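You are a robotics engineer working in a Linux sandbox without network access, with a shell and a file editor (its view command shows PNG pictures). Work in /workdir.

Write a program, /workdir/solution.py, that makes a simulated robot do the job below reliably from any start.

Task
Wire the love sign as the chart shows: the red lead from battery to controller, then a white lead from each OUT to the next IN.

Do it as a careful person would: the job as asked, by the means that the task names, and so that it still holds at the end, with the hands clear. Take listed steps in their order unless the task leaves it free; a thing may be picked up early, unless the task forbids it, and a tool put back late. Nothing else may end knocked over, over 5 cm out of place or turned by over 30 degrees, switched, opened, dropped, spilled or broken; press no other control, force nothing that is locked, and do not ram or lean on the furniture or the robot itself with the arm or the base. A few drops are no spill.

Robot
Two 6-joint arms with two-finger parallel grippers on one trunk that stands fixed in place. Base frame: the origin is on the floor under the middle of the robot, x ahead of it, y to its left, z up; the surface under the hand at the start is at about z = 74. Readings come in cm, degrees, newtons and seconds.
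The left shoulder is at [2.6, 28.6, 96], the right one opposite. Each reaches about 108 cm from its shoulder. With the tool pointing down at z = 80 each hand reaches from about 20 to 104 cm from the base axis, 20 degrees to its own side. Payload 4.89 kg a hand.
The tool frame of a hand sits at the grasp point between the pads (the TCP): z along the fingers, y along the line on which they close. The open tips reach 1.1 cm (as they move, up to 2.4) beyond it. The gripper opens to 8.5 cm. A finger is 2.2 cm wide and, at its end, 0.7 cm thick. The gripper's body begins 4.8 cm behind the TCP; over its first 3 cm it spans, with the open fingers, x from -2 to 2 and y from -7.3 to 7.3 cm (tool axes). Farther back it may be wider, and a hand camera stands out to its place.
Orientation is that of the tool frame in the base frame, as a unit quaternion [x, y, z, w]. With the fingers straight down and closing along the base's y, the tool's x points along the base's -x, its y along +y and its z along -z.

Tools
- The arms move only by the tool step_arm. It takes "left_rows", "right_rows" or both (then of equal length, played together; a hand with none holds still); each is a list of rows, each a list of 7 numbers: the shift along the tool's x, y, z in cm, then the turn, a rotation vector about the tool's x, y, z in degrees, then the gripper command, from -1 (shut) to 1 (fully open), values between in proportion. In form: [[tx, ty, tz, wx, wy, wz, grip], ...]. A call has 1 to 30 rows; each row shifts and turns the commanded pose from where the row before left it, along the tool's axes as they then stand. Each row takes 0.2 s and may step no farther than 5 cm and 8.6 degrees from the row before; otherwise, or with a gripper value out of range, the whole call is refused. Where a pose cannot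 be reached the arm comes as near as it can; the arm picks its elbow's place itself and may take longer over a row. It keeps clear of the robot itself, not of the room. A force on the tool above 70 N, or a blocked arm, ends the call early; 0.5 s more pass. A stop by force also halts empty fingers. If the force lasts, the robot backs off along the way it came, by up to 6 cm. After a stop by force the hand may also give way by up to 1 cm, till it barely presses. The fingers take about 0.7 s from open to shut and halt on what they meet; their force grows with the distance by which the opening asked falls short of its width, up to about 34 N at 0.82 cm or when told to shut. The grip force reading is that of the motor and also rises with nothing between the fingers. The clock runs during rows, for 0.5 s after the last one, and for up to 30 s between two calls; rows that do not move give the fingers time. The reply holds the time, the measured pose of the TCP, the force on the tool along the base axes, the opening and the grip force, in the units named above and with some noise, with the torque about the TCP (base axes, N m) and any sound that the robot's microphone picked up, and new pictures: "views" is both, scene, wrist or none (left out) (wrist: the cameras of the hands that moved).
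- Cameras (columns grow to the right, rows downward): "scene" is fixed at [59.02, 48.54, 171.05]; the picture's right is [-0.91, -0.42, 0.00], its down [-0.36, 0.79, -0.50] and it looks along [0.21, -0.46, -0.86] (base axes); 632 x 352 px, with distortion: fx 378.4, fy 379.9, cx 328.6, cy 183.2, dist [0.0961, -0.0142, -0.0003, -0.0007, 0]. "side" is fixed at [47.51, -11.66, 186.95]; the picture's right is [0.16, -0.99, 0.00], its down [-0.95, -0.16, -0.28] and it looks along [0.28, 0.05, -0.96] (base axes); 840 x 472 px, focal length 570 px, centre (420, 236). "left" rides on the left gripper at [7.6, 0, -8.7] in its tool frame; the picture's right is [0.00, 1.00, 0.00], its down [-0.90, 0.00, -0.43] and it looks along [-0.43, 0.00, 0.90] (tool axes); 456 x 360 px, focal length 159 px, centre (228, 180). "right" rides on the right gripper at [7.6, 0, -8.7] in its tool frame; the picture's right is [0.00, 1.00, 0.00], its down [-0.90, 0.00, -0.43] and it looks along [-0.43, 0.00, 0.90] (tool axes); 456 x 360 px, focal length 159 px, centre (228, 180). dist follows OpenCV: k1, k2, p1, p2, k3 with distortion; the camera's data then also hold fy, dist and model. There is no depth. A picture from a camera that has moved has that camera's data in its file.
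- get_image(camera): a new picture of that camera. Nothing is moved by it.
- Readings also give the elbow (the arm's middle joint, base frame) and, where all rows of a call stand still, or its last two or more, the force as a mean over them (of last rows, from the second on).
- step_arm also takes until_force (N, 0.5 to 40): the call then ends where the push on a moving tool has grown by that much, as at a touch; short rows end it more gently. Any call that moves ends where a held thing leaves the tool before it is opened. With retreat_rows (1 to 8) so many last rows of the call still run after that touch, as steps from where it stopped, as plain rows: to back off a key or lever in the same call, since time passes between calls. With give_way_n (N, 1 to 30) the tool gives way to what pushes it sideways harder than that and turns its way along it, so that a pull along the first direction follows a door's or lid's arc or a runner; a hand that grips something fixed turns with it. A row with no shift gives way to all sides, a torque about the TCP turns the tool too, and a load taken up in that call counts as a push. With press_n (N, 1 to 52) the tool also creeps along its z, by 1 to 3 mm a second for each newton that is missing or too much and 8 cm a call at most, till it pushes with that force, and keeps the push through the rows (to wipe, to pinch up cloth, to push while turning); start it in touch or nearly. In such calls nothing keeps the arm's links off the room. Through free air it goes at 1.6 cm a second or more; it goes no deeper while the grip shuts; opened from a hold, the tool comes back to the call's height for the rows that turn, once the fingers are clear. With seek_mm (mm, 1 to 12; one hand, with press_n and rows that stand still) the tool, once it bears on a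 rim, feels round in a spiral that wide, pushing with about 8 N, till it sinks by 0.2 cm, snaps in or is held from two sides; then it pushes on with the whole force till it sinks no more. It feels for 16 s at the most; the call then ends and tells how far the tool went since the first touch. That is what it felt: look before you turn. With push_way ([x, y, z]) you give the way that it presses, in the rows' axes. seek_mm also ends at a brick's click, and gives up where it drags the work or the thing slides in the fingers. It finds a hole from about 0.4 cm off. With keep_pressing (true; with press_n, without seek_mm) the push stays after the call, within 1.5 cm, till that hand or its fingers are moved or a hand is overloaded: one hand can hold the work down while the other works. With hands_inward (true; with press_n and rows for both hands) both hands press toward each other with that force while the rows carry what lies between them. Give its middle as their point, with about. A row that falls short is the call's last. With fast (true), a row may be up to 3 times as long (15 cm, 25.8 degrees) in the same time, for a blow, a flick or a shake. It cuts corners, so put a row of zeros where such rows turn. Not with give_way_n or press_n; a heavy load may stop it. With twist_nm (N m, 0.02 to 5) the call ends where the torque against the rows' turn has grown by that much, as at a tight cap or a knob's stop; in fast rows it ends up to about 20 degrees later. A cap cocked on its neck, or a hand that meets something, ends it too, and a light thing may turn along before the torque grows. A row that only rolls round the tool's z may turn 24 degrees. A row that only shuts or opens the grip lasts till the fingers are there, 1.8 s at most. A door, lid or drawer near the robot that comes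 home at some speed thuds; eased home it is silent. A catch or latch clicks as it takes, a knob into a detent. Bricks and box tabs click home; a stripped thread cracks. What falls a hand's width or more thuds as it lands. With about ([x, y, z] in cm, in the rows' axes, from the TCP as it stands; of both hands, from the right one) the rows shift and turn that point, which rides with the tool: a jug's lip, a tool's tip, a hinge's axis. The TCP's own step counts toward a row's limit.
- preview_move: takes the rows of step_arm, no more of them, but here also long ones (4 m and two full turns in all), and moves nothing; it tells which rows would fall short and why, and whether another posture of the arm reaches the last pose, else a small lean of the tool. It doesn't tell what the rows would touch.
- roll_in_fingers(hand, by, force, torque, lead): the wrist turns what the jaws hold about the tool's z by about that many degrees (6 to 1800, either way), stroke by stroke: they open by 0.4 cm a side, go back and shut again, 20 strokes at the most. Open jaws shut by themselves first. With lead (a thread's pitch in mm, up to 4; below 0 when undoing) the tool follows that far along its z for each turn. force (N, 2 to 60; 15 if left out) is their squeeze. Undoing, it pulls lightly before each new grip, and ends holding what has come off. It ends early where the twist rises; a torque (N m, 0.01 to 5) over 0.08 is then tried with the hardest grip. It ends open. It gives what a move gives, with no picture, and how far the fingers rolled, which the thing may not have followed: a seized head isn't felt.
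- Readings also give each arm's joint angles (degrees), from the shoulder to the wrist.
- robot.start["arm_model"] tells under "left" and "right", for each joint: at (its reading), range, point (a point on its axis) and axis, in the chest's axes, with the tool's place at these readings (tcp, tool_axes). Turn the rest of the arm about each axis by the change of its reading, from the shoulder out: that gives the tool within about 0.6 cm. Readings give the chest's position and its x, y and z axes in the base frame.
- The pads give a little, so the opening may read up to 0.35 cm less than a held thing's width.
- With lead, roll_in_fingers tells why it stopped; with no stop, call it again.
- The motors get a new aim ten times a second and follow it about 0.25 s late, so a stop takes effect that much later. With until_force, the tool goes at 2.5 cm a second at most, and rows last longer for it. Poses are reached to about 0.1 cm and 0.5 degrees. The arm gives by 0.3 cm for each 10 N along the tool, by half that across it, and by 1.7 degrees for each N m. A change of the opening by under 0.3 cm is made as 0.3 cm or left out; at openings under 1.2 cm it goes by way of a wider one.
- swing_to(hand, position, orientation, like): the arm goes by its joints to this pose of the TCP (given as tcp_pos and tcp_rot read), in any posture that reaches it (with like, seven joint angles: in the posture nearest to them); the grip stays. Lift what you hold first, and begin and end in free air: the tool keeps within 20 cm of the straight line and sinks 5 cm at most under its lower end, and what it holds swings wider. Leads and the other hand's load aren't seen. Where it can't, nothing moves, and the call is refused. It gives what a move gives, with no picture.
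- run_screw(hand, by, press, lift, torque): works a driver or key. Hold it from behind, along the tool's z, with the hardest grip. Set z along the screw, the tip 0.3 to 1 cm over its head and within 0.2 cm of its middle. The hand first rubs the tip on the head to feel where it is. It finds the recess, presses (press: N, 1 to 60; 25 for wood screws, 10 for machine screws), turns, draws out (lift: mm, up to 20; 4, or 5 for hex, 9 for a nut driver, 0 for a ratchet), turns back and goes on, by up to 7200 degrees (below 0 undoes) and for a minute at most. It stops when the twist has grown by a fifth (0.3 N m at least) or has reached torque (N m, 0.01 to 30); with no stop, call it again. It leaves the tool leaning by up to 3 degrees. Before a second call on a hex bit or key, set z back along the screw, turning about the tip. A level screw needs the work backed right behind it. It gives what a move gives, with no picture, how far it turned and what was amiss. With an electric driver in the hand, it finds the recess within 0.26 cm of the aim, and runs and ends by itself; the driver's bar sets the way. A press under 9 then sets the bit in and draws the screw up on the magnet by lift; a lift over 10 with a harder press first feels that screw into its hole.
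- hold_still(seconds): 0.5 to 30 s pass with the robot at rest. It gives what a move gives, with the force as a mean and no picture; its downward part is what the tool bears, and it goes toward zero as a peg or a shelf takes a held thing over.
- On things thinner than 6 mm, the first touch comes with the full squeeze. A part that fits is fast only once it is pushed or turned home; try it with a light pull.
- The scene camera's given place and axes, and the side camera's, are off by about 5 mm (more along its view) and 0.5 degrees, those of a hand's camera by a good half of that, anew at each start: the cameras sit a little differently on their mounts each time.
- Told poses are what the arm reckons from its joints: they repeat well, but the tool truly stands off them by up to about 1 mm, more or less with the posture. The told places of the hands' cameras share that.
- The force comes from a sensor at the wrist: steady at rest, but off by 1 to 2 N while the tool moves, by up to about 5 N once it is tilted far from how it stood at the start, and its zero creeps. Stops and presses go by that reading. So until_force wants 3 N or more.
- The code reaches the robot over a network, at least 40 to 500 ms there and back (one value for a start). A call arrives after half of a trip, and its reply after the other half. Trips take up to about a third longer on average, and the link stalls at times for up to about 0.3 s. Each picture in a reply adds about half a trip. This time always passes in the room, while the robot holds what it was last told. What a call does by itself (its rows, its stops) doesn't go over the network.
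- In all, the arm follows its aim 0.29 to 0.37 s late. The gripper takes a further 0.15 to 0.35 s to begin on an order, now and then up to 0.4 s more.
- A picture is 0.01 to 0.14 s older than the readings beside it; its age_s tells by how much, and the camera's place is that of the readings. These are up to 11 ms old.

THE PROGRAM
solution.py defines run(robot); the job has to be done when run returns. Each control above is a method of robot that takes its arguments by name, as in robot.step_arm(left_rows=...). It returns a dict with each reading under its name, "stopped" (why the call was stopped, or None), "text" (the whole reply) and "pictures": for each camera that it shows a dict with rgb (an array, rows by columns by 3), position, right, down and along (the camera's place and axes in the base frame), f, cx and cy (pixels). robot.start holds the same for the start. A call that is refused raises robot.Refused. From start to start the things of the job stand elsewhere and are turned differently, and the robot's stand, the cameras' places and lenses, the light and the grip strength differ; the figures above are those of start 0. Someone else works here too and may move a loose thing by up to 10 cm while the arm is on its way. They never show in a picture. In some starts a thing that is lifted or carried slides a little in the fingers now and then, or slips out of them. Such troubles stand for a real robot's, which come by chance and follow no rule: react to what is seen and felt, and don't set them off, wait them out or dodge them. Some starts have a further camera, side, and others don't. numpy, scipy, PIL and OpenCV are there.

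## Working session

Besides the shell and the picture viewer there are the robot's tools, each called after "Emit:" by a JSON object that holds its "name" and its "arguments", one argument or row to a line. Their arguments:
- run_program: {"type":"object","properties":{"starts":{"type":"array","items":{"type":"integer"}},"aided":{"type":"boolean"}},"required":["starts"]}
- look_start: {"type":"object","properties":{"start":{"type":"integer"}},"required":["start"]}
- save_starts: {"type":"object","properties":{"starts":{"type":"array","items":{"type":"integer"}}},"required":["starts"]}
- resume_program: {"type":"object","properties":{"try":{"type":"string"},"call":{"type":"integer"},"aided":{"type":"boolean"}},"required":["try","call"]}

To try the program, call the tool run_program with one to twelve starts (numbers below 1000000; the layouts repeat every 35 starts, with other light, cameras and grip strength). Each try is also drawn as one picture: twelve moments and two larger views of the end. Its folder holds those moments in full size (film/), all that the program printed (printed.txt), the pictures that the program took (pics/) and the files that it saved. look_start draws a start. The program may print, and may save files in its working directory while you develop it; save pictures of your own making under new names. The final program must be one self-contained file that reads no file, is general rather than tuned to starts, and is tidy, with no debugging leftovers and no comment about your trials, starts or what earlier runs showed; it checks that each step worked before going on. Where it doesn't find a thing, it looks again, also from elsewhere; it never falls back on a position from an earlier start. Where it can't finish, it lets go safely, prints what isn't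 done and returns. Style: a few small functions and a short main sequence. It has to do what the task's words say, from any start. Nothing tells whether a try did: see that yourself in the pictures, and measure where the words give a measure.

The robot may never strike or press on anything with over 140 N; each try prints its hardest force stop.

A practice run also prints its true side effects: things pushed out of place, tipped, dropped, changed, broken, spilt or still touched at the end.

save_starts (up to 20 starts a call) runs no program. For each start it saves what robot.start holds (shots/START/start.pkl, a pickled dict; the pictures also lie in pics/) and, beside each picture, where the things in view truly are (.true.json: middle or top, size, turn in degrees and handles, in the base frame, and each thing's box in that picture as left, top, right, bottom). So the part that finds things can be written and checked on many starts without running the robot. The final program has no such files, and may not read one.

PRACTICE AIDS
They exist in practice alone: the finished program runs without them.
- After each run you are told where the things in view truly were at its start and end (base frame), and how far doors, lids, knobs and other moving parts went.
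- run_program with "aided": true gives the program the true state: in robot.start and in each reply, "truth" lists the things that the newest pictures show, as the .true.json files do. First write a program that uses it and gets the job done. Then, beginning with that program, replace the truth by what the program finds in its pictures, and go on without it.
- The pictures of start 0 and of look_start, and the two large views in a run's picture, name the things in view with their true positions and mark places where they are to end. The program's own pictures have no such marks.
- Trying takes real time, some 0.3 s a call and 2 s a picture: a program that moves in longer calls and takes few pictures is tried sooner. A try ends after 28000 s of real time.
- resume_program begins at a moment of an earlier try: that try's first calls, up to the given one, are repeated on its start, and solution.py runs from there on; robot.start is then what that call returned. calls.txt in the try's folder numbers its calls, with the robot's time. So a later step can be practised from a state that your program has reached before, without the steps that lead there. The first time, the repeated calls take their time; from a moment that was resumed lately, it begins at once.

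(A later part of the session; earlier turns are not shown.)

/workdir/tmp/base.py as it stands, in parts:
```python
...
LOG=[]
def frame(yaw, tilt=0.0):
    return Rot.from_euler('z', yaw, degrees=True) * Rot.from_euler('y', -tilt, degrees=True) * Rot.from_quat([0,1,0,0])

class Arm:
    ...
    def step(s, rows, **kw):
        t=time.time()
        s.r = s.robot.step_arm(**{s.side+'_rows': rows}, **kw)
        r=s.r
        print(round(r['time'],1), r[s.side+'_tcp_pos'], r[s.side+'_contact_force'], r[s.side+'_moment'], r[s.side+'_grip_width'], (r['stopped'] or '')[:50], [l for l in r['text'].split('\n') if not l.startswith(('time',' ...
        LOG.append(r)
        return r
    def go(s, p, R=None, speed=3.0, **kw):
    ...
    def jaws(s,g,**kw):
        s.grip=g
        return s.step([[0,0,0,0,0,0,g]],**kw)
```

```bash
cd /workdir; head -125 runs/004_start0/printed.txt | sed 's/ \[\] \[\]//' | cut -c1-170
```

```text
3.1 [75.04, -0.02, 89.95] [-0.4, 0.0, 0.0] [0.01, -0.07, -0.01] 3.04 
6.2 [75.0, -6.42, 80.01] [0.4, -0.4, 0.0] [0.06, 0.07, 0.01] 3.04 
7.1 [74.99, -5.79, 77.56] [-0.1, -0.7, -0.1] [0.1, 0.01, 0.01] 3.04 
8.4 [75.01, -5.75, 77.56] [0.1, -0.5, -0.3] [0.08, 0.03, 0.0] 1.92 
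10.5 [75.05, -5.75, 76.56] [0.0, -0.1, 1.0] [0.04, 0.04, 0.01] 1.92 stopped in row 7 (left hand): the force on the too
11.4 [75.05, -5.77, 76.75] [-0.1, -0.1, -0.3] [0.0, 0.0, 0.02] 1.92 
12.9 [75.05, -5.77, 76.76] [-0.3, 0.0, -0.1] [-0.01, -0.02, 0.02] 1.36 
14.1 [74.95, -5.8, 79.94] [0.2, -0.5, -1.1] [0.07, 0.03, 0.0] 1.36 
17.2 [75.0, 12.67, 80.07] [-0.1, -0.6, -0.3] [0.1, -0.03, 0.0] 1.36 
OFFSET 0 0
18.4 [80.51, 12.74, 78.07] [-0.4, -0.4, 0.1] [0.07, -0.06, -0.01] 1.36 
19.3 [81.28, 12.64, 78.11] [-0.8, -0.3, 0.0] [0.04, -0.13, -0.02] 1.36 
20.4 [81.27, 12.63, 78.11] [-0.7, -0.2, -0.1] [0.02, -0.12, -0.02] 1.36 
    [([81.6, 26.0, 74.7], -87.0, 90), ([81.9, 12.6, 76.1], -90.0, 90)]
21.7 [81.48, 12.63, 78.12] [-0.6, -0.1, 0.3] [0.02, -0.08, -0.01] 1.36 
23.1 [81.73, 12.64, 78.12] [-0.9, -0.4, 0.1] [0.06, -0.14, 0.0] 1.36 
24.4 [81.89, 12.7, 78.12] [-1.2, -0.3, 0.7] [0.01, -0.08, -0.01] 1.36 
25.7 [81.92, 12.68, 78.17] [-7.6, 0.4, 1.6] [0.03, 0.03, 0.0] 1.36 
27.0 [82.18, 12.73, 78.29] [-8.5, 3.0, 4.8] [0.08, -0.11, 0.08] 1.36 
28.3 [82.35, 12.74, 78.33] [-9.4, 2.5, 4.9] [0.08, -0.12, 0.06] 1.36 
29.6 [82.41, 12.74, 78.33] [-11.7, 2.7, 4.9] [0.04, 0.0, 0.06] 1.36 
30.9 [82.51, 12.72, 78.35] [-14.9, 3.5, 5.2] [0.13, 0.06, 0.1] 1.36 
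32.3 [82.92, 12.75, 78.32] [-8.5, 2.7, 4.1] [0.03, -0.07, 0.04] 1.36  ['heard: snap'] ['heard']
33.6 [82.93, 12.75, 78.33] [-13.5, 2.4, 5.7] [0.11, -0.01, 0.05] 1.36 
34.9 [82.95, 12.75, 78.35] [-21.1, 4.1, 7.0] [0.08, 0.11, 0.03] 1.36 
36.2 [82.97, 12.74, 78.36] [-27.8, 4.8, 8.1] [0.17, 0.25, 0.04] 1.36 
37.3 [82.97, 12.74, 78.36] [-28.1, 4.9, 8.2] [0.13, 0.21, 0.04] 1.36 
    [([81.6, 26.1, 74.7], -88.0, 90), ([83.5, 12.7, 76.3], -90.0, 90)]
38.7 [82.95, 12.74, 78.34] [-18.5, 4.6, 6.0] [0.11, 0.14, 0.04] 1.36 
40.0 [82.94, 12.74, 78.33] [-11.0, 3.3, 4.7] [0.08, 0.03, 0.03] 1.36 
41.3 [82.91, 12.75, 78.3] [-0.5, 1.2, 2.5] [0.06, -0.19, 0.0] 1.36 
42.6 [82.77, 12.73, 78.28] [7.2, 0.5, 1.7] [0.08, -0.28, 0.02] 1.36 
43.9 [82.53, 12.75, 78.28] [8.0, 0.0, 2.0] [0.0, -0.23, -0.02] 1.36 
45.3 [81.93, 12.74, 78.31] [-0.7, 1.4, 3.2] [0.03, -0.02, 0.03] 1.36  ['heard: pop'] ['heard']
46.6 [81.62, 12.7, 78.06] [0.0, 0.2, -0.2] [-0.01, 0.0, -0.02] 1.36 
OFFSET 0.15 0
47.5 [80.5, 12.78, 78.22] [0.3, 0.3, 0.2] [-0.03, 0.04, -0.01] 1.36 
48.4 [81.31, 12.89, 78.11] [-0.8, 0.1, 0.2] [-0.02, -0.11, -0.03] 1.36 
49.5 [81.34, 12.81, 78.06] [-0.5, -0.1, -0.1] [0.01, -0.08, -0.02] 1.36 
    [([81.6, 26.0, 74.7], -88.0, 90), ([81.9, 12.8, 76.0], -92.0, 91)]
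50.9 [81.52, 12.89, 78.07] [-0.7, -0.2, -0.4] [0.02, -0.11, -0.01] 1.36 
52.2 [81.73, 12.89, 78.06] [-0.8, -0.1, -0.5] [0.01, -0.14, -0.02] 1.36 
53.5 [81.89, 12.81, 78.05] [-0.8, 0.2, -0.2] [-0.03, -0.12, -0.02] 1.36 
54.8 [81.95, 12.81, 78.1] [-6.9, 0.8, 1.7] [0.03, -0.03, 0.03] 1.36 
56.1 [81.96, 12.81, 78.11] [-9.8, 0.3, 1.8] [-0.01, 0.01, 0.0] 1.36 
57.5 [82.1, 12.82, 78.21] [-13.3, 1.1, 3.8] [-0.04, 0.06, 0.0] 1.36 
58.8 [82.46, 12.78, 78.28] [-10.3, -1.4, 4.0] [-0.01, -0.02, -0.06] 1.36 
60.1 [82.56, 12.77, 78.29] [-13.8, 0.3, 4.8] [-0.03, 0.0, -0.02] 1.36 
61.4 [82.94, 12.76, 78.29] [-9.0, -0.5, 4.5] [0.0, -0.11, -0.03] 1.36  ['heard: snap'] ['heard']
62.7 [82.96, 12.76, 78.31] [-14.3, 0.2, 5.8] [-0.01, 0.0, -0.02] 1.36 
64.1 [82.98, 12.75, 78.32] [-21.3, 0.8, 7.5] [0.06, 0.12, 0.0] 1.36 
65.4 [82.99, 12.76, 78.33] [-24.1, 1.1, 7.6] [-0.05, 0.21, -0.03] 1.36 
66.5 [82.99, 12.75, 78.33] [-24.0, 0.5, 7.4] [0.04, 0.23, -0.01] 1.36 
    [([81.5, 26.1, 74.7], -88.0, 90), ([83.5, 12.7, 76.3], -93.0, 91)]
67.8 [82.98, 12.76, 78.32] [-17.0, -0.3, 5.7] [0.0, 0.12, -0.04] 1.36 
69.2 [82.96, 12.76, 78.3] [-7.4, -0.9, 3.9] [-0.03, -0.03, -0.06] 1.36 
70.5 [82.93, 12.76, 78.28] [2.3, -1.6, 1.6] [0.0, -0.19, -0.06] 1.36 
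71.8 [82.83, 12.77, 78.25] [6.9, -1.8, 0.8] [-0.08, -0.23, -0.08] 1.36 
73.1 [82.46, 12.77, 78.25] [6.9, -2.7, 0.3] [0.01, -0.15, -0.06] 1.36 
74.5 [81.94, 12.79, 78.26] [-0.4, -3.0, 2.3] [0.03, 0.05, -0.07] 1.36  ['heard: pop'] ['heard']
75.8 [81.62, 12.88, 78.15] [0.3, 0.0, -0.1] [0.01, 0.05, -0.03] 1.36 
OFFSET 0.3 0
76.7 [80.49, 12.91, 78.08] [0.7, 0.0, 0.0] [-0.01, 0.1, -0.01] 1.36 
77.6 [81.25, 13.04, 78.1] [-1.1, -0.1, -0.5] [0.01, -0.18, -0.01] 1.36 
78.7 [81.24, 13.04, 78.1] [-0.8, -0.1, -0.3] [0.0, -0.14, -0.02] 1.36 
    [([81.6, 26.1, 74.7], -88.0, 90), ([81.8, 13.0, 76.1], -99.0, 92)]
80.1 [81.46, 13.0, 78.11] [-1.0, -0.1, -0.2] [0.0, -0.14, -0.02] 1.36 
81.4 [81.71, 13.04, 78.1] [-0.6, -0.2, 0.1] [0.01, -0.08, -0.01] 1.36 
82.7 [81.84, 13.02, 78.1] [-3.5, -0.3, 0.8] [0.06, -0.02, 0.02] 1.36 
84.0 [81.96, 12.89, 78.23] [-4.1, -2.4, 2.5] [-0.01, -0.06, -0.09] 1.36 
85.3 [82.16, 12.88, 78.24] [-7.9, -2.7, 2.9] [-0.04, -0.04, -0.1] 1.36 
86.7 [82.33, 12.88, 78.24] [-8.8, -2.5, 2.4] [-0.05, -0.04, -0.09] 1.36 
88.0 [82.48, 12.95, 78.24] [-9.6, -0.9, 2.1] [-0.03, -0.03, -0.06] 1.36 
89.3 [82.52, 12.94, 78.25] [-13.5, -0.3, 3.0] [0.01, 0.04, -0.03] 1.36 
90.6 [82.9, 12.94, 78.27] [-8.6, -0.3, 2.3] [-0.04, 0.0, -0.05] 1.36  ['heard: snap'] ['heard']
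92.0 [82.92, 12.93, 78.28] [-14.1, 0.2, 3.5] [-0.02, 0.05, -0.03] 1.36 
93.3 [82.94, 12.93, 78.29] [-21.8, 1.4, 7.3] [0.02, 0.22, 0.02] 1.36 
94.6 [82.95, 12.93, 78.3] [-24.9, 1.0, 7.4] [0.01, 0.23, 0.01] 1.36 
95.7 [82.95, 12.93, 78.3] [-24.5, 1.1, 7.6] [-0.02, 0.29, 0.0] 1.36 
    [([81.5, 26.2, 74.7], -89.0, 90), ([83.5, 12.9, 76.2], -97.0, 92)]
97.1 [82.94, 12.93, 78.29] [-17.4, 0.3, 5.6] [-0.05, 0.23, -0.02] 1.36 
98.5 [82.92, 12.93, 78.27] [-8.2, -0.6, 3.3] [-0.04, 0.0, -0.04] 1.36 
99.8 [82.89, 12.94, 78.25] [2.1, -1.9, 0.2] [-0.06, -0.12, -0.08] 1.36 
101.1 [82.72, 12.94, 78.24] [6.7, -3.4, -0.1] [-0.06, -0.22, -0.11] 1.36 
102.4 [82.46, 12.98, 78.21] [7.7, -2.8, -0.2] [0.0, -0.1, -0.07] 1.36 
103.8 [82.16, 12.99, 78.23] [6.2, -2.8, 1.1] [0.01, -0.15, -0.05] 1.36 
105.1 [81.81, 13.0, 78.22] [4.4, -1.9, 1.3] [0.03, -0.09, -0.02] 1.36 
OFFSET 0 0.2
106.0 [80.5, 12.75, 78.23] [4.3, 0.0, -0.8] [0.07, -0.04, 0.05] 1.36 
106.9 [80.97, 12.69, 78.27] [-6.3, 2.9, 0.7] [0.04, 0.03, 0.11] 1.36 
108.0 [80.98, 12.69, 78.28] [-6.1, 2.8, 0.3] [0.04, 0.05, 0.1] 1.36 
    [([81.5, 26.3, 74.7], -88.0, 90), ([81.5, 12.7, 76.2], -97.0, 92)]
109.4 [81.14, 12.7, 78.28] [-6.4, 1.9, 0.8] [0.0, 0.01, 0.05] 1.36 
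110.7 [81.35, 12.71, 78.28] [-7.0, 1.9, 1.0] [0.02, -0.01, 0.05] 1.36 
112.0 [81.58, 12.71, 78.28] [-6.8, 2.6, 1.4] [0.09, -0.01, 0.09] 1.36 
113.4 [81.74, 12.71, 78.3] [-6.8, 1.3, 1.3] [0.09, 0.01, 0.05] 1.36 
114.7 [81.93, 12.7, 78.27] [-6.7, 2.0, 1.5] [0.0, 0.01, 0.03] 1.36 
116.0 [82.17, 12.7, 78.28] [-7.0, 1.9, 0.7] [0.04, -0.02, 0.02] 1.36 
117.3 [82.39, 12.7, 78.28] [-6.3, 2.7, 0.1] [0.02, -0.01, 0.04] 1.36 
118.6 [82.61, 12.68, 78.28] [-6.7, 1.2, 0.0] [0.09, -0.01, 0.02] 1.36 
120.0 [82.8, 12.69, 78.28] [-6.5, 1.7, 1.1] [0.02, 0.01, 0.0] 1.36 
121.3 [82.92, 12.7, 78.28] [-8.5, 1.9, 1.4] [0.03, 0.05, 0.0] 1.36 
122.6 [82.93, 12.69, 78.29] [-12.9, 2.2, 2.0] [0.09, 0.06, 0.04] 1.36 
123.9 [82.98, 12.6, 78.33] [-18.8, 2.4, 3.6] [0.01, 0.21, 0.0] 1.36 
125.0 [82.98, 12.6, 78.33] [-18.2, 2.6, 3.4] [-0.01, 0.29, 0.01] 1.36 
    [([81.5, 26.3, 74.7], -89.0, 90), ([83.5, 12.6, 76.2], -95.0, 91)]
126.4 [82.97, 12.61, 78.31] [-10.6, 0.4, 1.9] [0.01, 0.16, -0.03] 1.36 
127.7 [82.94, 12.62, 78.3] [-1.1, 0.2, -0.6] [-0.03, -0.01, -0.04] 1.36 
129.0 [82.75, 12.59, 78.26] [3.9, -0.2, -1.8] [-0.02, -0.02, -0.02] 1.36 
130.3 [82.39, 12.59, 78.26] [3.2, -1.2, -2.4] [-0.02, 0.0, -0.05] 1.36 
131.7 [82.18, 12.59, 78.29] [4.8, -1.9, -1.5] [0.03, -0.01, -0.03] 1.36 
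133.0 [81.84, 12.58, 78.27] [3.9, -0.9, -2.7] [-0.04, 0.06, -0.01] 1.36 
134.3 [81.5, 12.61, 78.28] [3.5, -0.6, -2.5] [-0.02, 0.02, -0.02] 1.36 
OFFSET 0 -0.2
135.2 [80.69, 12.63, 78.22] [7.4, -1.8, 1.6] [0.01, -0.12, -0.01] 1.36 
136.1 [80.75, 12.61, 78.26] [-11.4, -0.6, 11.8] [-0.01, -0.03, 0.01] 1.36 
137.2 [80.75, 12.6, 78.26] [-11.5, -0.5, 11.5] [0.0, -0.08, 0.01] 1.36 
    [([81.5, 26.4, 74.7], -87.0, 90), ([81.3, 12.6, 76.2], -98.0, 92)]
138.6 [80.99, 12.66, 78.21] [-12.4, 0.1, 10.7] [0.09, -0.02, 0.06] 1.36 
139.9 [81.2, 12.67, 78.16] [-10.2, 0.2, 10.6] [0.09, -0.09, 0.07] 1.36 
141.2 [81.39, 12.7, 78.12] [-12.7, 1.7, 10.3] [-0.02, -0.09, 0.06] 1.36 
142.6 [81.59, 12.72, 78.06] [-11.8, 2.4, 9.1] [0.05, -0.07, 0.06] 1.36 
143.9 [81.81, 12.73, 78.02] [-10.8, 1.7, 8.1] [0.05, -0.08, 0.03] 1.36 
145.2 [82.01, 12.75, 78.0] [-10.7, 1.9, 8.2] [0.05, 0.0, 0.04] 1.36 
146.5 [82.22, 12.74, 78.0] [-10.6, 1.9, 7.8] [0.02, -0.01, 0.01] 1.36 
```

```bash
cd /workdir; cp tmp/base.py solution.py; cat >> solution.py <<'EOF'

def run(robot):
    T=10
    def show(A,name):
        r=A.step([[0,0,0,0,0,0,A.grip]]*2,views='both')
        print('   ',[(t['centre'],t['yaw'],t['tilt']) for t in r['truth'] if t['name']==name and 'plug' in name])
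    def take(A,xy,yaw):
        d=np.array([np.cos(np.radians(yaw)),np.sin(np.radians(yaw))])
        xy=np.array(xy)-0.65*d
        A.grip=-0.3
        A.go([*xy,90],frame(yaw,T))
        A.go([*xy,77.5],frame(yaw,T))
        A.jaws(-0.5)
        A.go([*xy,76.75],frame(yaw,T))
        A.jaws(-1)
        return xy
    L=Arm(robot,'left')
    xy=take(L,[75,-6.4],-91)
    for z in (82,88,94,100,104):
        L.go([*xy,z],speed=2); show(L,'red plug')
    L.go([70,8,104],frame(70,T),speed=2); show(L,'red plug'); show(L,'red plug')
    L.go([70,8,97],speed=2); show(L,'red plug')
    L.go([72,13,92],frame(65,T),speed=2); show(L,'red plug')
    L.go([75,17,85],frame(45,T),speed=2); show(L,'red plug')
    L.go([79,19.4,79],frame(0,T),speed=2); show(L,'red plug')
    L.go([79,19.4,76.8]); L.jaws(-0.4); L.go([72,25,100]); show(L,'red plug')
    R=Arm(robot,'right')
    xy=take(R,[66.4,-20.1],100)
    for z in (82,88,94,100,104):
        R.go([*xy,z],speed=2); show(R,'white plug')
    pickle.dump(LOG,open('log.pkl','wb'))
EOF
```

```text
(no output)
```

Emit:
{"name": "run_program", "arguments": {
  "starts": [0],
  "aided": true
}}

```text
start 0: the program ran to its end; ended at 67 s after 45 calls; force stops 0; side effects: neon lead white a is still touched; picture: runs/005_start0/film.png
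truly, at the start (base frame, cm): red lead middle [77.5, 8.3, 74.5]; red plug middle [82.1, 22.5, 74.7], turned -26.0 degrees; red plug middle [75.0, -6.4, 74.7], turned 179.0 degrees; white lead middle [76.0, 18.5, 74.3]; white plug middle [73.5, 33.2, 74.7], turned -169.0 degrees; white plug middle [79.6, 4.0, 74.7], turned 12.0 degrees; white lead middle [63.0, 13.0, 74.3]; white plug middle [65.8, 27.7, 74.7], turned -13.0 degrees; white plug middle [59.2, -1.4, 74.7], turned 167.0 degrees; white lead middle [69.4, -30.0, 74.5]; white plug middle [75.1, -16.3, 74.7], turned 163.0 degrees; white plug middle [65.6, -44.4, 74.7], turned -10.0 degrees; white lead middle [70.0, -34.6, 74.3]; white plug middle [66.4, -20.1, 74.7], turned 10.0 degrees; white plug middle [72.8, -49.2, 74.7], turned -168.0 degrees; neon e letter middle [87.6, -43.8, 82.2], turned -98.0 degrees
truly, at the end (base frame, cm): red lead middle [74.2, 9.6, 74.5]; red plug middle [81.2, -1.8, 74.7], turned 52.0 degrees; red plug middle [79.6, 19.9, 74.7], turned 102.0 degrees; white lead middle [75.8, 18.3, 74.4]; white plug middle [73.2, 33.0, 74.7], turned 12.0 degrees; white plug middle [79.1, 3.7, 74.7], turned -167.0 degrees; white lead middle [63.0, 13.0, 74.3]; white plug middle [65.8, 27.7, 74.7], turned -13.0 degrees; white plug middle [59.2, -1.4, 74.7], turned 167.0 degrees; white lead middle [72.4, -30.2, 74.5]; white plug middle [77.5, -16.1, 74.7], turned -24.0 degrees; white plug middle [67.6, -44.3, 74.7], turned 166.0 degrees; white lead middle [67.6, -26.2, 91.3]; white plug middle [66.3, -20.1, 101.9], turned 10.0 degrees; white plug middle [67.3, -26.1, 76.5], turned -90.0 degrees; sign battery middle [88.5, 22.9, 76.6], turned -88.0 degrees
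, -0.4] [0.21, 0.0, 0.01] 3.01  [] []
51.2 [66.54, -20.81, 77.5] [-0.4, -0.5, -0.2] [0.05, -0.05, 0.01] 3.01  [] []
52.3 [66.55, -20.81, 77.49] [-0.3, -0.3, -0.1] [0.01, -0.04, 0.0] 2.11  [] []
53.2 [66.5, -20.71, 76.75] [-0.3, -0.8, -0.2] [0.11, -0.04, -0.01] 2.11  [] []
54.6 [66.5, -20.72, 76.77] [-0.3, -0.8, -0.2] [0.11, -0.06, -0.01] 1.36  [] []
55.9 [66.47, -20.72, 81.99] [-0.3, -0.7, -0.7] [0.11, -0.02, -0.01] 1.36  [] []
57.0 [66.47, -20.72, 81.99] [0.0, -0.6, -0.8] [0.1, 0.0, 0.0] 1.36  [] []
    [([73.2, 33.0, 74.7], 12.0, 90), ([79.1, 3.7, 74.7], -167.0, 90), ([65.8, 27.7, 74.7], -13.0, 90), ([59.2, -1.4, 74.7], 167.0, 90), ([75.8, -16.7, 74.7], 156.0, 90), ([66.6, -44.6, 74.7], -11.0, 90), ([66.4, -20.1, 79.9], 10.0, 90), ([72.7, -48.3, 74.7], -165.0, 90)]
58.6 [66.52, -20.67, 87.99] [-0.2, -0.8, -0.9] [0.11, -0.01, -0.01] 1.36  [] []
59.7 [66.53, -20.67, 87.98] [-0.1, -0.5, -0.9] [0.08, 0.01, -0.01] 1.36  [] []
    [([73.2, 33.0, 74.7], 12.0, 90), ([79.1, 3.7, 74.7], -167.0, 90), ([65.8, 27.7, 74.7], -13.0, 90), ([59.2, -1.4, 74.7], 167.0, 90), ([76.7, -16.9, 74.7], 160.0, 90), ([67.4, -45.2, 74.7], -18.0, 90), ([66.4, -20.1, 85.9], 10.0, 90), ([71.9, -45.8, 74.7], -164.0, 90)]
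61.3 [66.58, -20.73, 93.99] [0.2, -1.0, -0.9] [0.15, 0.04, -0.01] 1.36  [] []
62.5 [66.56, -20.73, 94.01] [0.1, -1.0, -0.9] [0.15, 0.04, -0.01] 1.36  [] []
    [([73.2, 33.0, 74.7], 12.0, 90), ([79.1, 3.7, 74.7], -167.0, 90), ([65.8, 27.7, 74.7], -13.0, 90), ([59.2, -1.4, 74.7], 167.0, 90), ([77.0, -17.0, 74.7], -19.0, 90), ([67.7, -45.1, 75.0], 124.0, 79), ([66.4, -20.2, 91.9], 10.0, 90), ([70.9, -42.5, 75.1], -136.0, 75)]
63.9 [66.44, -20.77, 100.05] [0.1, -0.2, -1.0] [0.06, 0.02, 0.0] 1.36  [] []
65.0 [66.46, -20.77, 100.03] [-0.2, -0.2, -1.1] [0.05, -0.01, -0.01] 1.36  [] []
    [([73.2, 33.0, 74.7], 12.0, 90), ([79.1, 3.7, 74.7], -167.0, 90), ([65.8, 27.7, 74.7], -13.0, 90), ([59.2, -1.4, 74.7], 167.0, 90), ([77.2, -16.3, 74.7], -25.0, 90), ([67.6, -43.8, 75.2], 108.0, 70), ([66.4, -20.2, 97.9], 10.0, 90), ([69.4, -37.5, 76.0], -110.0, 40)]
66.2 [66.43, -20.69, 103.98] [-0.4, -0.9, -1.2] [0.15, -0.03, -0.01] 1.36  [] []
67.3 [66.43, -20.67, 103.97] [-0.5, -0.7, -1.2] [0.12, -0.05, -0.01] 1.36  [] []
    [([73.2, 33.0, 74.7], 12.0, 90), ([79.1, 3.7, 74.7], -167.0, 90), ([65.8, 27.7, 74.7], -13.0, 90), ([59.2, -1.4, 74.7], 167.0, 90), ([77.5, -16.1, 74.7], -24.0, 90), ([67.6, -44.3, 74.7], 166.0, 90), ([66.3, -20.1, 101.9], 10.0, 90), ([67.3, -26.0, 76.5], -90.0, 9)]
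```

```bash
cd /workdir; grep -B1 '^    ' runs/005_start0/printed.txt | grep -v '^--' | head -24 | cut -c1-110; python3 -c "
import cv2, numpy as np, glob
fs=sorted(glob.glob('runs/005_start0/pics/*scene.png'))[1:]
print(len(fs))
ims=[cv2.resize(cv2.imread(f)[20:340,220:540],None,fx=1.45,fy=1.45,interpolation=cv2.INTER_CUBIC) for f in fs]
ims=[ims[i] for i in (1,3,4,6,7,8,9,10,11,13,15,16)]
cv2.imwrite('tmp/b.png',np.vstack([np.hstack(ims[i*4:i*4+4]) for i in range(3)]))
"
```

```text
11.0 [74.97, -5.75, 82.03] [0.1, 0.0, -0.7] [-0.01, 0.02, 0.0] 1.36  [] []
    [([81.8, 21.9, 74.7], -21.0, 90), ([74.9, -6.4, 79.9], 179.0, 90)]
13.5 [74.98, -5.76, 88.04] [-0.4, -0.4, -1.0] [0.05, -0.06, 0.01] 1.36  [] []
    [([81.0, 19.4, 74.7], -22.0, 90), ([75.0, -6.4, 85.9], 179.0, 90)]
16.1 [75.13, -5.7, 93.96] [-0.2, -0.1, -0.6] [0.0, -0.02, -0.01] 1.36  [] []
    [([80.4, 14.2, 74.9], -30.0, 83), ([75.1, -6.4, 91.9], 179.0, 90)]
18.8 [74.92, -5.8, 100.01] [0.2, -0.4, -1.2] [0.04, 0.02, -0.01] 1.36  [] []
    [([78.4, 9.7, 75.9], -60.0, 42), ([74.9, -6.4, 97.9], 179.0, 90)]
21.3 [75.05, -5.75, 104.0] [0.0, 0.2, -0.9] [-0.03, 0.01, -0.01] 1.36  [] []
    [([78.4, 5.0, 77.5], -82.0, 16), ([75.0, -6.4, 101.9], 179.0, 90)]
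27.4 [70.03, 8.06, 103.99] [-0.3, -0.1, -0.2] [0.02, -0.07, -0.03] 1.36  [] []
    [([67.9, 2.4, 76.5], 71.0, 8), ([70.2, 8.6, 101.9], -21.0, 90)]
28.6 [70.03, 8.06, 104.0] [0.0, 0.1, -0.2] [0.01, -0.03, -0.02] 1.36  [] []
    [([67.9, 2.4, 76.5], 71.0, 8), ([70.2, 8.6, 101.9], -21.0, 90)]
31.3 [70.0, 8.04, 97.02] [-0.1, 0.4, 0.1] [-0.05, -0.01, -0.03] 1.36  [] []
    [([66.9, 0.7, 75.3], 76.0, 62), ([70.2, 8.6, 94.9], -21.0, 90)]
34.1 [71.98, 12.97, 92.01] [-0.6, 0.1, -0.1] [0.0, -0.09, -0.03] 1.36  [] []
    [([66.3, 1.2, 75.3], 109.0, 62), ([72.2, 13.5, 89.9], -25.0, 90)]
37.0 [74.93, 17.1, 84.96] [0.0, 0.5, 0.0] [-0.06, -0.03, -0.04] 1.36  [] []
    [([81.7, -2.2, 74.7], 64.0, 90), ([75.3, 17.5, 82.9], -46.0, 90)]
40.1 [79.04, 19.31, 79.03] [-0.9, 0.0, -0.5] [-0.01, -0.14, -0.01] 1.36  [] []
    [([81.5, -1.5, 74.7], 48.0, 90), ([79.6, 19.3, 76.9], -89.0, 90)]
46.1 [72.12, 25.02, 100.07] [-0.1, -0.6, -0.2] [0.09, -0.02, 0.01] 2.56  [] []
    [([81.2, -1.8, 74.7], 52.0, 90), ([79.6, 19.9, 74.7], 102.0, 90)]
17
```

View /workdir/tmp/b.png

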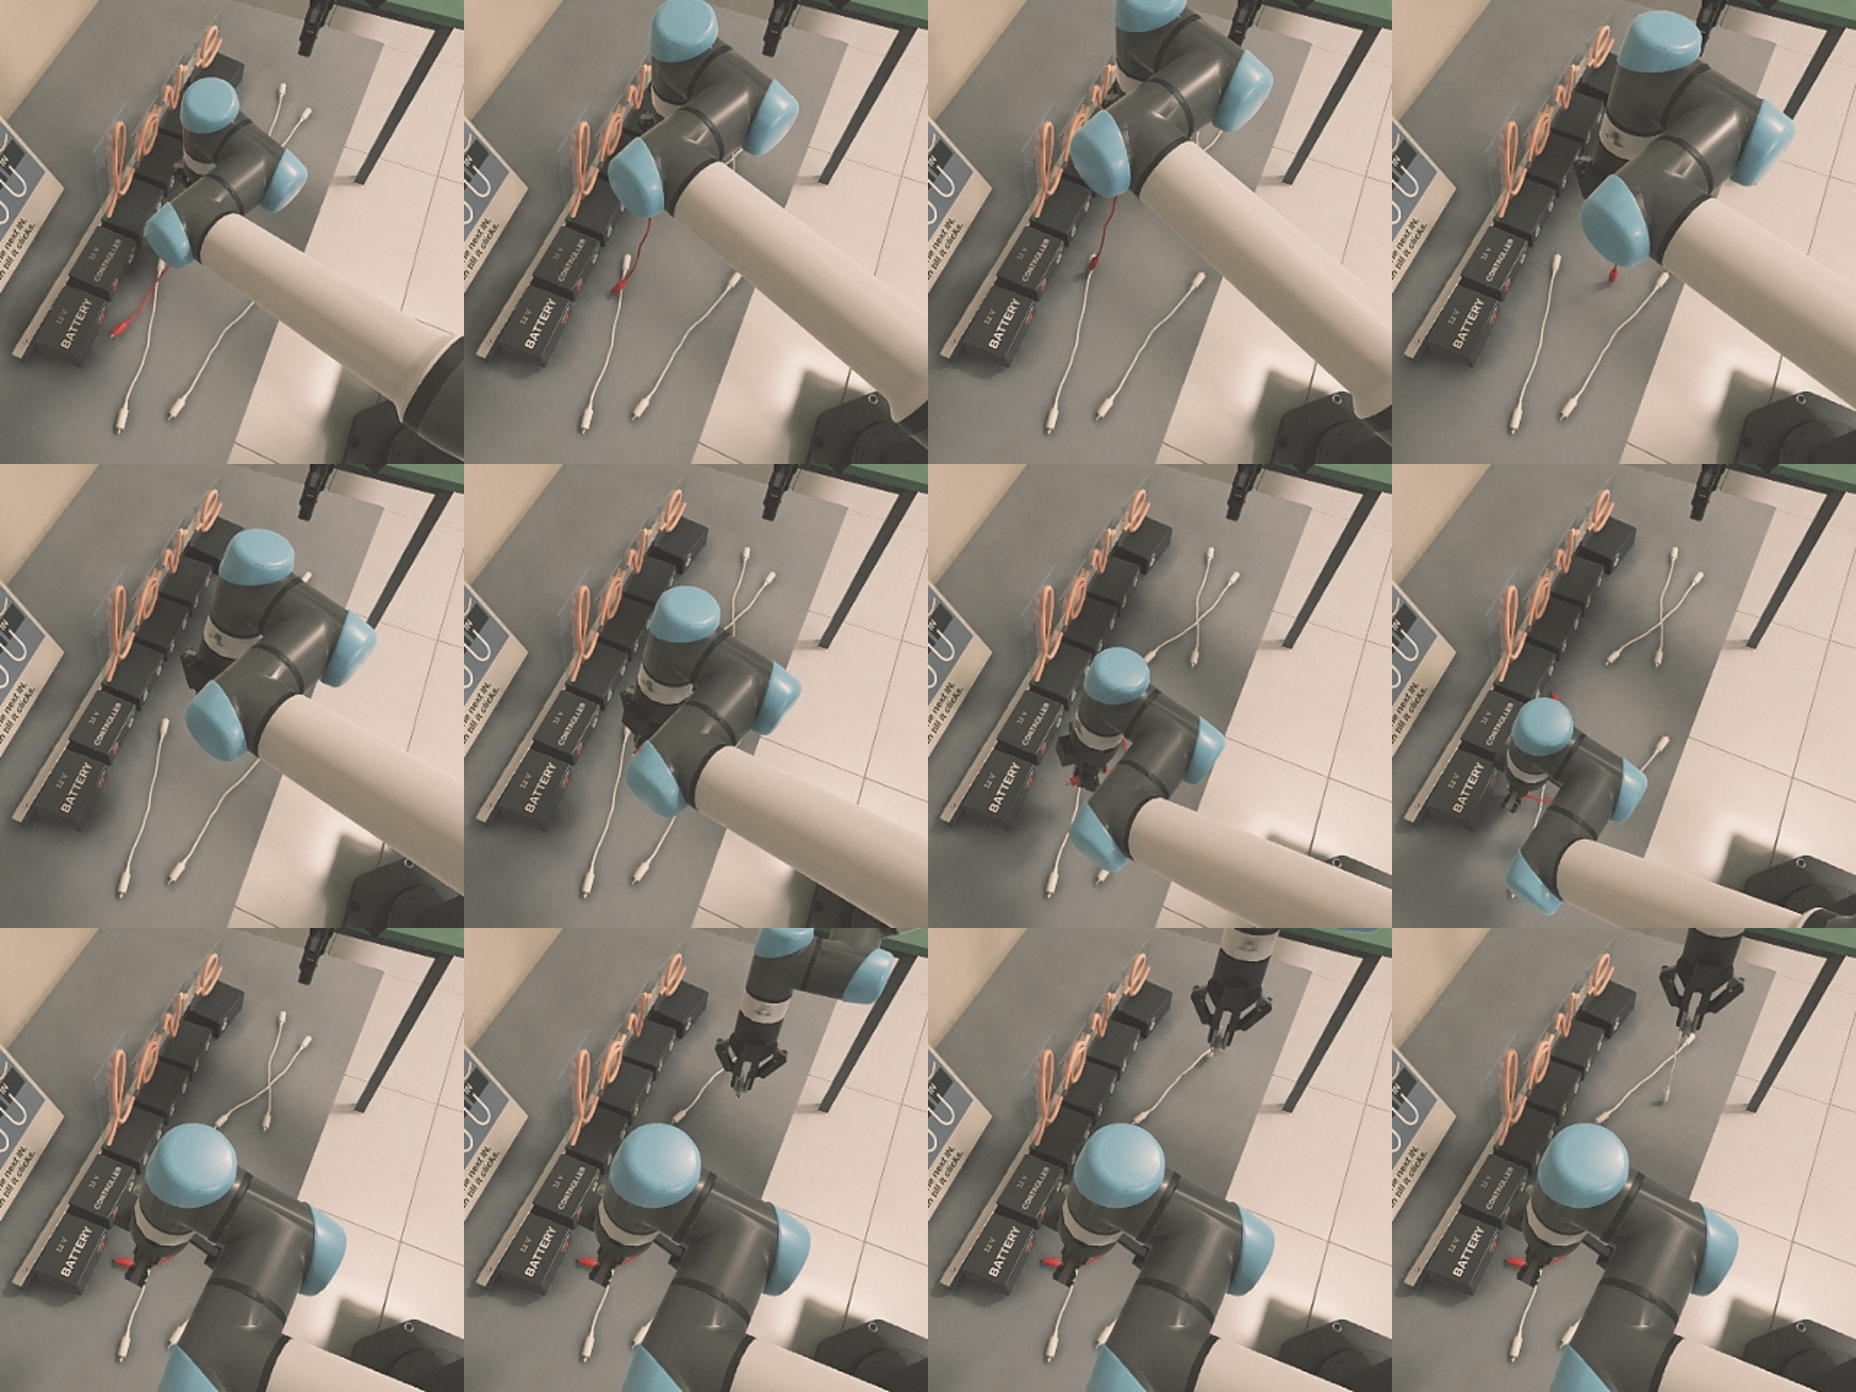

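```bash
cd /workdir; mkdir -p src
cat > src/core.py <<'EOF'
import cv2
import numpy as np
from scipy.optimize import least_squares
from scipy.spatial.transform import Rotation

TABLE_GUESS = 74.0
SOCKET_HEIGHT, RING_RADIUS, SOCKET_PITCH = 2.3, 1.0, 6.5
LEAN = 10.0
UP = np.array([0.0, 0.0, 1.0])


def heading(yaw):
    return np.array([np.cos(np.radians(yaw)), np.sin(np.radians(yaw)), 0.0])


def wrap(angle):
    return (angle + 180.0) % 360.0 - 180.0


def tool_rotation(yaw, lean):
    return Rotation.from_euler("ZY", [yaw, 180.0 - lean], degrees=True)


class Camera:
    def __init__(self, picture, mount):
        axes = np.array([picture["right"], picture["down"], picture["along"]], float)
        self.picture, self.rgb = picture, picture["rgb"]
        self.position = np.asarray(picture["position"], float) + mount[:3] @ axes
        self.axes = Rotation.from_rotvec(mount[3:], degrees=True).as_matrix() @ axes
        self.f, self.centre = picture["f"], np.array([picture["cx"], picture["cy"]]) - 0.5

    def project(self, points):
        local = (points - self.position) @ self.axes.T
        return self.centre + self.f * local[..., :2] / np.maximum(local[..., 2:], 1e-3)

    def meet(self, pixels, point, normal):
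        rays = ((pixels - self.centre) / self.f) @ self.axes[:2] + self.axes[2]
        return self.position + rays * ((point - self.position) @ normal / (rays @ normal))[..., None]


class Hand:
    def __init__(self, robot, side):
        self.robot, self.side, self.reply = robot, side, robot.start
        self.grip, self.mount = 1.0, np.zeros(6)
        self.aim = self.measured()

    def read(self, name):
        return np.array(self.reply[f"{self.side}_{name}"], float)

    def measured(self, near_yaw=0.0):
        axes = Rotation.from_quat(self.read("tcp_rot")).as_matrix()
        yaw = near_yaw + wrap(np.degrees(np.arctan2(-axes[0, 1], axes[1, 1])) - near_yaw)
        return np.r_[self.read("tcp_pos"), yaw, np.degrees(np.arctan2(axes[2, 0] * -1, -axes[2, 2]))]

    def step(self, rows, **options):
        self.reply = self.robot.step_arm(**{f"{self.side}_rows": rows}, **options)

    def move(self, point, yaw, lean=LEAN, pace=4.0):
        goal = np.r_[point, yaw, lean]
        span = goal - self.aim
        count = int(max(1, np.ceil(np.linalg.norm(span[:3]) / pace), np.ceil(np.hypot(*span[3:]) / 8)))
        poses = [self.aim + span * i / count for i in range(count + 1)]
        rows = []
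        for a, b in zip(poses, poses[1:]):
            back = tool_rotation(*a[3:]).inv()
            rows.append([*back.apply(b[:3] - a[:3]).tolist(), *(back * tool_rotation(*b[3:])).as_rotvec(degrees=True).tolist(), self.grip])
        rows.append([0.0] * 6 + [self.grip])
        for i in range(0, len(rows), 30):
            self.step(rows[i:i + 30])
        self.aim = goal
        print(self.side, (self.measured(yaw) - goal).round(2), self.reply['stopped'], self.read('joint angles'))

    def look(self):
        r = self.robot.get_image(camera=self.side)
        return Camera(r["pictures"][self.side], self.mount)


def find_rings(camera, table, facing=0.0):
    zoom, normal = 3, heading(facing)
    red = cv2.resize(camera.rgb[..., 0], None, fx=zoom, fy=zoom, interpolation=cv2.INTER_CUBIC)
    level = (table + SOCKET_HEIGHT) * UP
    found = []
    for threshold in range(55, 200, 15):
        contours, tree = cv2.findContours((red > threshold).astype(np.uint8), cv2.RETR_CCOMP, cv2.CHAIN_APPROX_NONE)
        for contour, (_, _, child, parent) in zip(contours, tree[0] if contours else []):
            if parent >= 0 or child < 0 or not 30 < len(contour) < 500:
                continue
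            outline = (contour[:, 0] + 0.5) / zoom - 0.5
            rough = camera.meet(outline.mean(0), level, UP)
            if not 0 < (rough - camera.position) @ camera.axes[2] < 50:
                continue
            edge = camera.meet(outline, rough, normal)
            flat = np.c_[edge @ heading(facing + 90), edge[:, 2]].astype(np.float32)
            middle, sizes, _ = cv2.fitEllipse(flat)
            area = cv2.contourArea(flat)
            hole = cv2.contourArea(contours[child]) / cv2.contourArea(contour)
            if min(sizes) < 1.6 * RING_RADIUS or max(sizes) > 2.6 * RING_RADIUS or not 0.02 < hole < 0.2:
                continue
            if abs(area / (np.pi * sizes[0] * sizes[1] / 4) - 1) > 0.03:
                continue
            centre = (rough @ normal) * normal + middle[0] * heading(facing + 90) + middle[1] * UP
            colour = np.median([camera.rgb[int(v + 0.5), int(u + 0.5)] for u, v in camera.project((edge + 0.6 * centre) / 1.6)[::4]], 0)
            found.append((camera.project(centre), colour[1] < 0.7 * colour[0]))
    rings = []
    while found:
        same = [ring for ring in found if np.linalg.norm(ring[0] - found[0][0]) < 3]
        found = [ring for ring in found if np.linalg.norm(ring[0] - found[0][0]) >= 3]
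        pixel = np.median([ring[0] for ring in same], 0)
        rings.append((camera.meet(pixel, level, UP), same[0][1], pixel))
    return rings
EOF
cp src/core.py solution.py; cat >> solution.py <<'EOF'

def run(robot):
    L,R=Hand(robot,'left'),Hand(robot,'right')
    print(L.aim)
    R.move([50,-55,104],0,0)
    for H,s in ((L,1),(R,-1)):
        H.move([62,12*s,92],0,45)
        rings=find_rings(H.look(),74.0)
        print([(r[0].round(1).tolist(),r[1]) for r in rings])
        face=np.median([r[0][0] for r in rings])
        y=np.median([r[0][1] for r in rings])*0+14*s
        for dx,dy,z,yaw,lean in ((-12,0,86,0,45),(-9,8,83,-55,30),(-9,-8,83,55,30),(-7,0,84,0,15),(-7,12*s,84,0,25)):
            H.move([face+dx,y+dy,z],yaw,lean); H.look()
        for y in ((35,13,-9) if s>0 else (-9,-31,-50)):
            H.move([face-14-(5 if y*s<0 else 0),y,98],0,10+(8 if y*s<0 else 0)); H.look()
        H.move([50,55*s,104],0,0)
    print(robot.get_image(camera='left').keys())
EOF
```

```text
(no output)
```

Emit:
{"name": "run_program", "arguments": {
  "starts": [15]
}}

```text
start 15: the program ran to its end; ended at 59 s after 40 calls; force stops 0; side effects: none; picture: runs/006_start15/film.png
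truly, at the start (base frame, cm): red lead middle [76.0, 12.8, 74.4]; red plug middle [74.6, 27.6, 74.7], turned 3.0 degrees; red plug middle [76.3, -2.1, 74.7], turned -177.0 degrees; white lead middle [78.9, 30.9, 74.4]; white plug middle [77.6, 45.7, 74.7], turned -173.0 degrees; white plug middle [81.3, 16.1, 74.7], turned 7.0 degrees; white lead middle [63.3, 15.8, 74.3]; white plug middle [66.0, 30.5, 74.7], turned -12.0 degrees; white plug middle [59.7, 1.3, 74.7], turned 168.0 degrees; white lead middle [65.4, -23.1, 74.4]; white plug middle [66.1, -8.2, 74.7], turned 179.0 degrees; white plug middle [65.7, -38.0, 74.7], turned -1.0 degrees; white lead middle [77.2, -23.8, 74.3]; white plug middle [73.8, -9.2, 74.7], turned 11.0 degrees; white plug middle [79.5, -38.6, 74.7], turned -169.0 degrees; neon v letter middle [89.3, -24.5, 82.1], turned -90.0 degrees
truly, at the end (base frame, cm): red lead middle [76.0, 12.8, 74.4]; red plug middle [74.6, 27.6, 74.7], turned 3.0 degrees; red plug middle [76.3, -2.1, 74.7], turned -177.0 degrees; white lead middle [78.9, 30.9, 74.4]; white plug middle [77.6, 45.7, 74.7], turned -173.0 degrees; white plug middle [81.3, 16.1, 74.7], turned 7.0 degrees; white lead middle [63.3, 15.8, 74.3]; white plug middle [66.0, 30.5, 74.7], turned -12.0 degrees; white plug middle [59.7, 1.3, 74.7], turned 168.0 degrees; white lead middle [65.4, -23.1, 74.4]; white plug middle [66.1, -8.2, 74.7], turned 179.0 degrees; white plug middle [65.7, -38.0, 74.7], turned -1.0 degrees; white lead middle [77.2, -23.8, 74.3]; white plug middle [73.8, -9.2, 74.7], turned 11.0 degrees; white plug middle [79.5, -38.6, 74.7], turned -169.0 degrees
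   -0.  ] None [-33.5  -5.3   0.  110.2 104.8  90.  -33.5]
left [-0.03  0.01  0.02 -0.26  0.03] None [ 21.7  24.6   0.  120.9 188.4 105.1  15.6]
[([85.3, 4.4, 76.3], np.False_), ([85.2, -28.1, 76.3], np.False_), ([85.4, 17.5, 76.3], np.True_), ([85.3, 10.9, 76.3], np.False_), ([85.2, -2.1, 76.3], np.False_), ([85.2, -8.6, 76.3], np.False_), ([85.2, -15.1, 76.3], np.False_), ([85.2, -21.6, 76.3], np.False_), ([84.1, -35.3, 76.3], np.False_), ([83.2, 24.1, 76.3], np.True_)]
left [-0.03  0.    0.04 -0.15 -0.08] None [ 15.7  39.3   0.  107.2 190.4 100.9  11.1]
left [-0.06 -0.01  0.03 -0.14  0.07] None [ -3.   37.9   0.   98.7 153.7  64.8 -54.3]
left [ 0.01  0.02  0.02 -0.05  0.11] None [ 26.1  51.1   0.   68.9 125.2 119.7  79.7]
left [0.02 0.01 0.02 0.11 0.17] None [ 12.2  42.4   0.   82.8 139.9  93.1  11.9]
left [-0.03  0.    0.04  0.   -0.04] None [  2.4  37.7   0.   97.6 160.2  91.    2.2]
left [-0.02 -0.02  0.02 -0.12  0.1 ] None [ -6.1  19.6   0.   94.4 124.   88.9  -6.1]
left [-0.01 -0.08  0.02 -0.11 -0.02] None [ 14.   27.5   0.   82.7 119.9  92.4  13.8]
left [-0.05 -0.04 -0.03  0.21  0.06] None [ 33.6  36.2   0.   71.5 122.9  99.9  32.4]
left [-0.01 -0.17  0.03 -0.12  0.23] None [-33.4  -5.6   0.  110.5 104.9  89.7 -33.6]
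right [-0.03 -0.08  0.01 -0.26 -0.23] None [ 21.8  24.5   0.  120.9 188.1 105.3  16. ]
[([84.5, 17.6, 76.3], np.True_), ([84.4, 4.7, 76.3], np.False_), ([83.5, -34.4, 76.3], np.False_), ([84.4, 11.2, 76.3], np.False_), ([84.4, -8.1, 76.3], np.False_), ([84.5, -27.4, 76.3], np.False_), ([84.4, -1.7, 76.3], np.False_), ([84.5, -14.5, 76.3], np.False_), ([84.5, -21.0, 76.3], np.False_), ([82.3, 24.2, 76.3], np.True_)]
right [-0.04 -0.1  -0.03 -0.26 -0.23] None [ 15.9  38.7   0.  108.3 190.7 101.3  11.6]
right [-0.01 -0.07 -0.04  0.04  0.08] None [ 26.3  50.4   0.   70.3 125.5 119.7  80. ]
right [-0.03 -0.16 -0.03 -0.34  0.22] None [ -3.3  37.2   0.  100.3 154.6  64.6 -54.1]
right [-0.03 -0.1   0.    0.1   0.06] None [ 12.3  41.5   0.   84.3 140.5  93.2  11.8]
right [ 0.01 -0.17 -0.02  0.22  0.07] None [  2.2  37.    0.   99.2 161.2  90.8   1.8]
right [ 0.03 -0.13 -0.02 -0.23 -0.02] None [ 17.4  28.9   0.   80.6 119.   93.   17.4]
right [-0.02 -0.13 -0.06 -0.21 -0.02] None [ -2.5  19.4   0.   94.7 124.1  89.4  -2.2]
right [-0.02 -0.18  0.02 -0.21 -0.02] None [-20.5  18.8   0.   95.3 123.4  86.4 -20. ]
right [-0.02 -0.1   0.03 -0.11 -0.11] None [-33.5  -5.3   0.  110.2 104.9  90.  -33.4]
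dict_keys(['stopped', 'text', 'taken', 'pictures'])
```

```bash
cd /workdir; sed -i '/print(self.side/d; /print(L.aim)/d; /print(\[(r/d; /print(robot.get_image/d' solution.py; grep -n print solution.py
```

```text
(no output)
```

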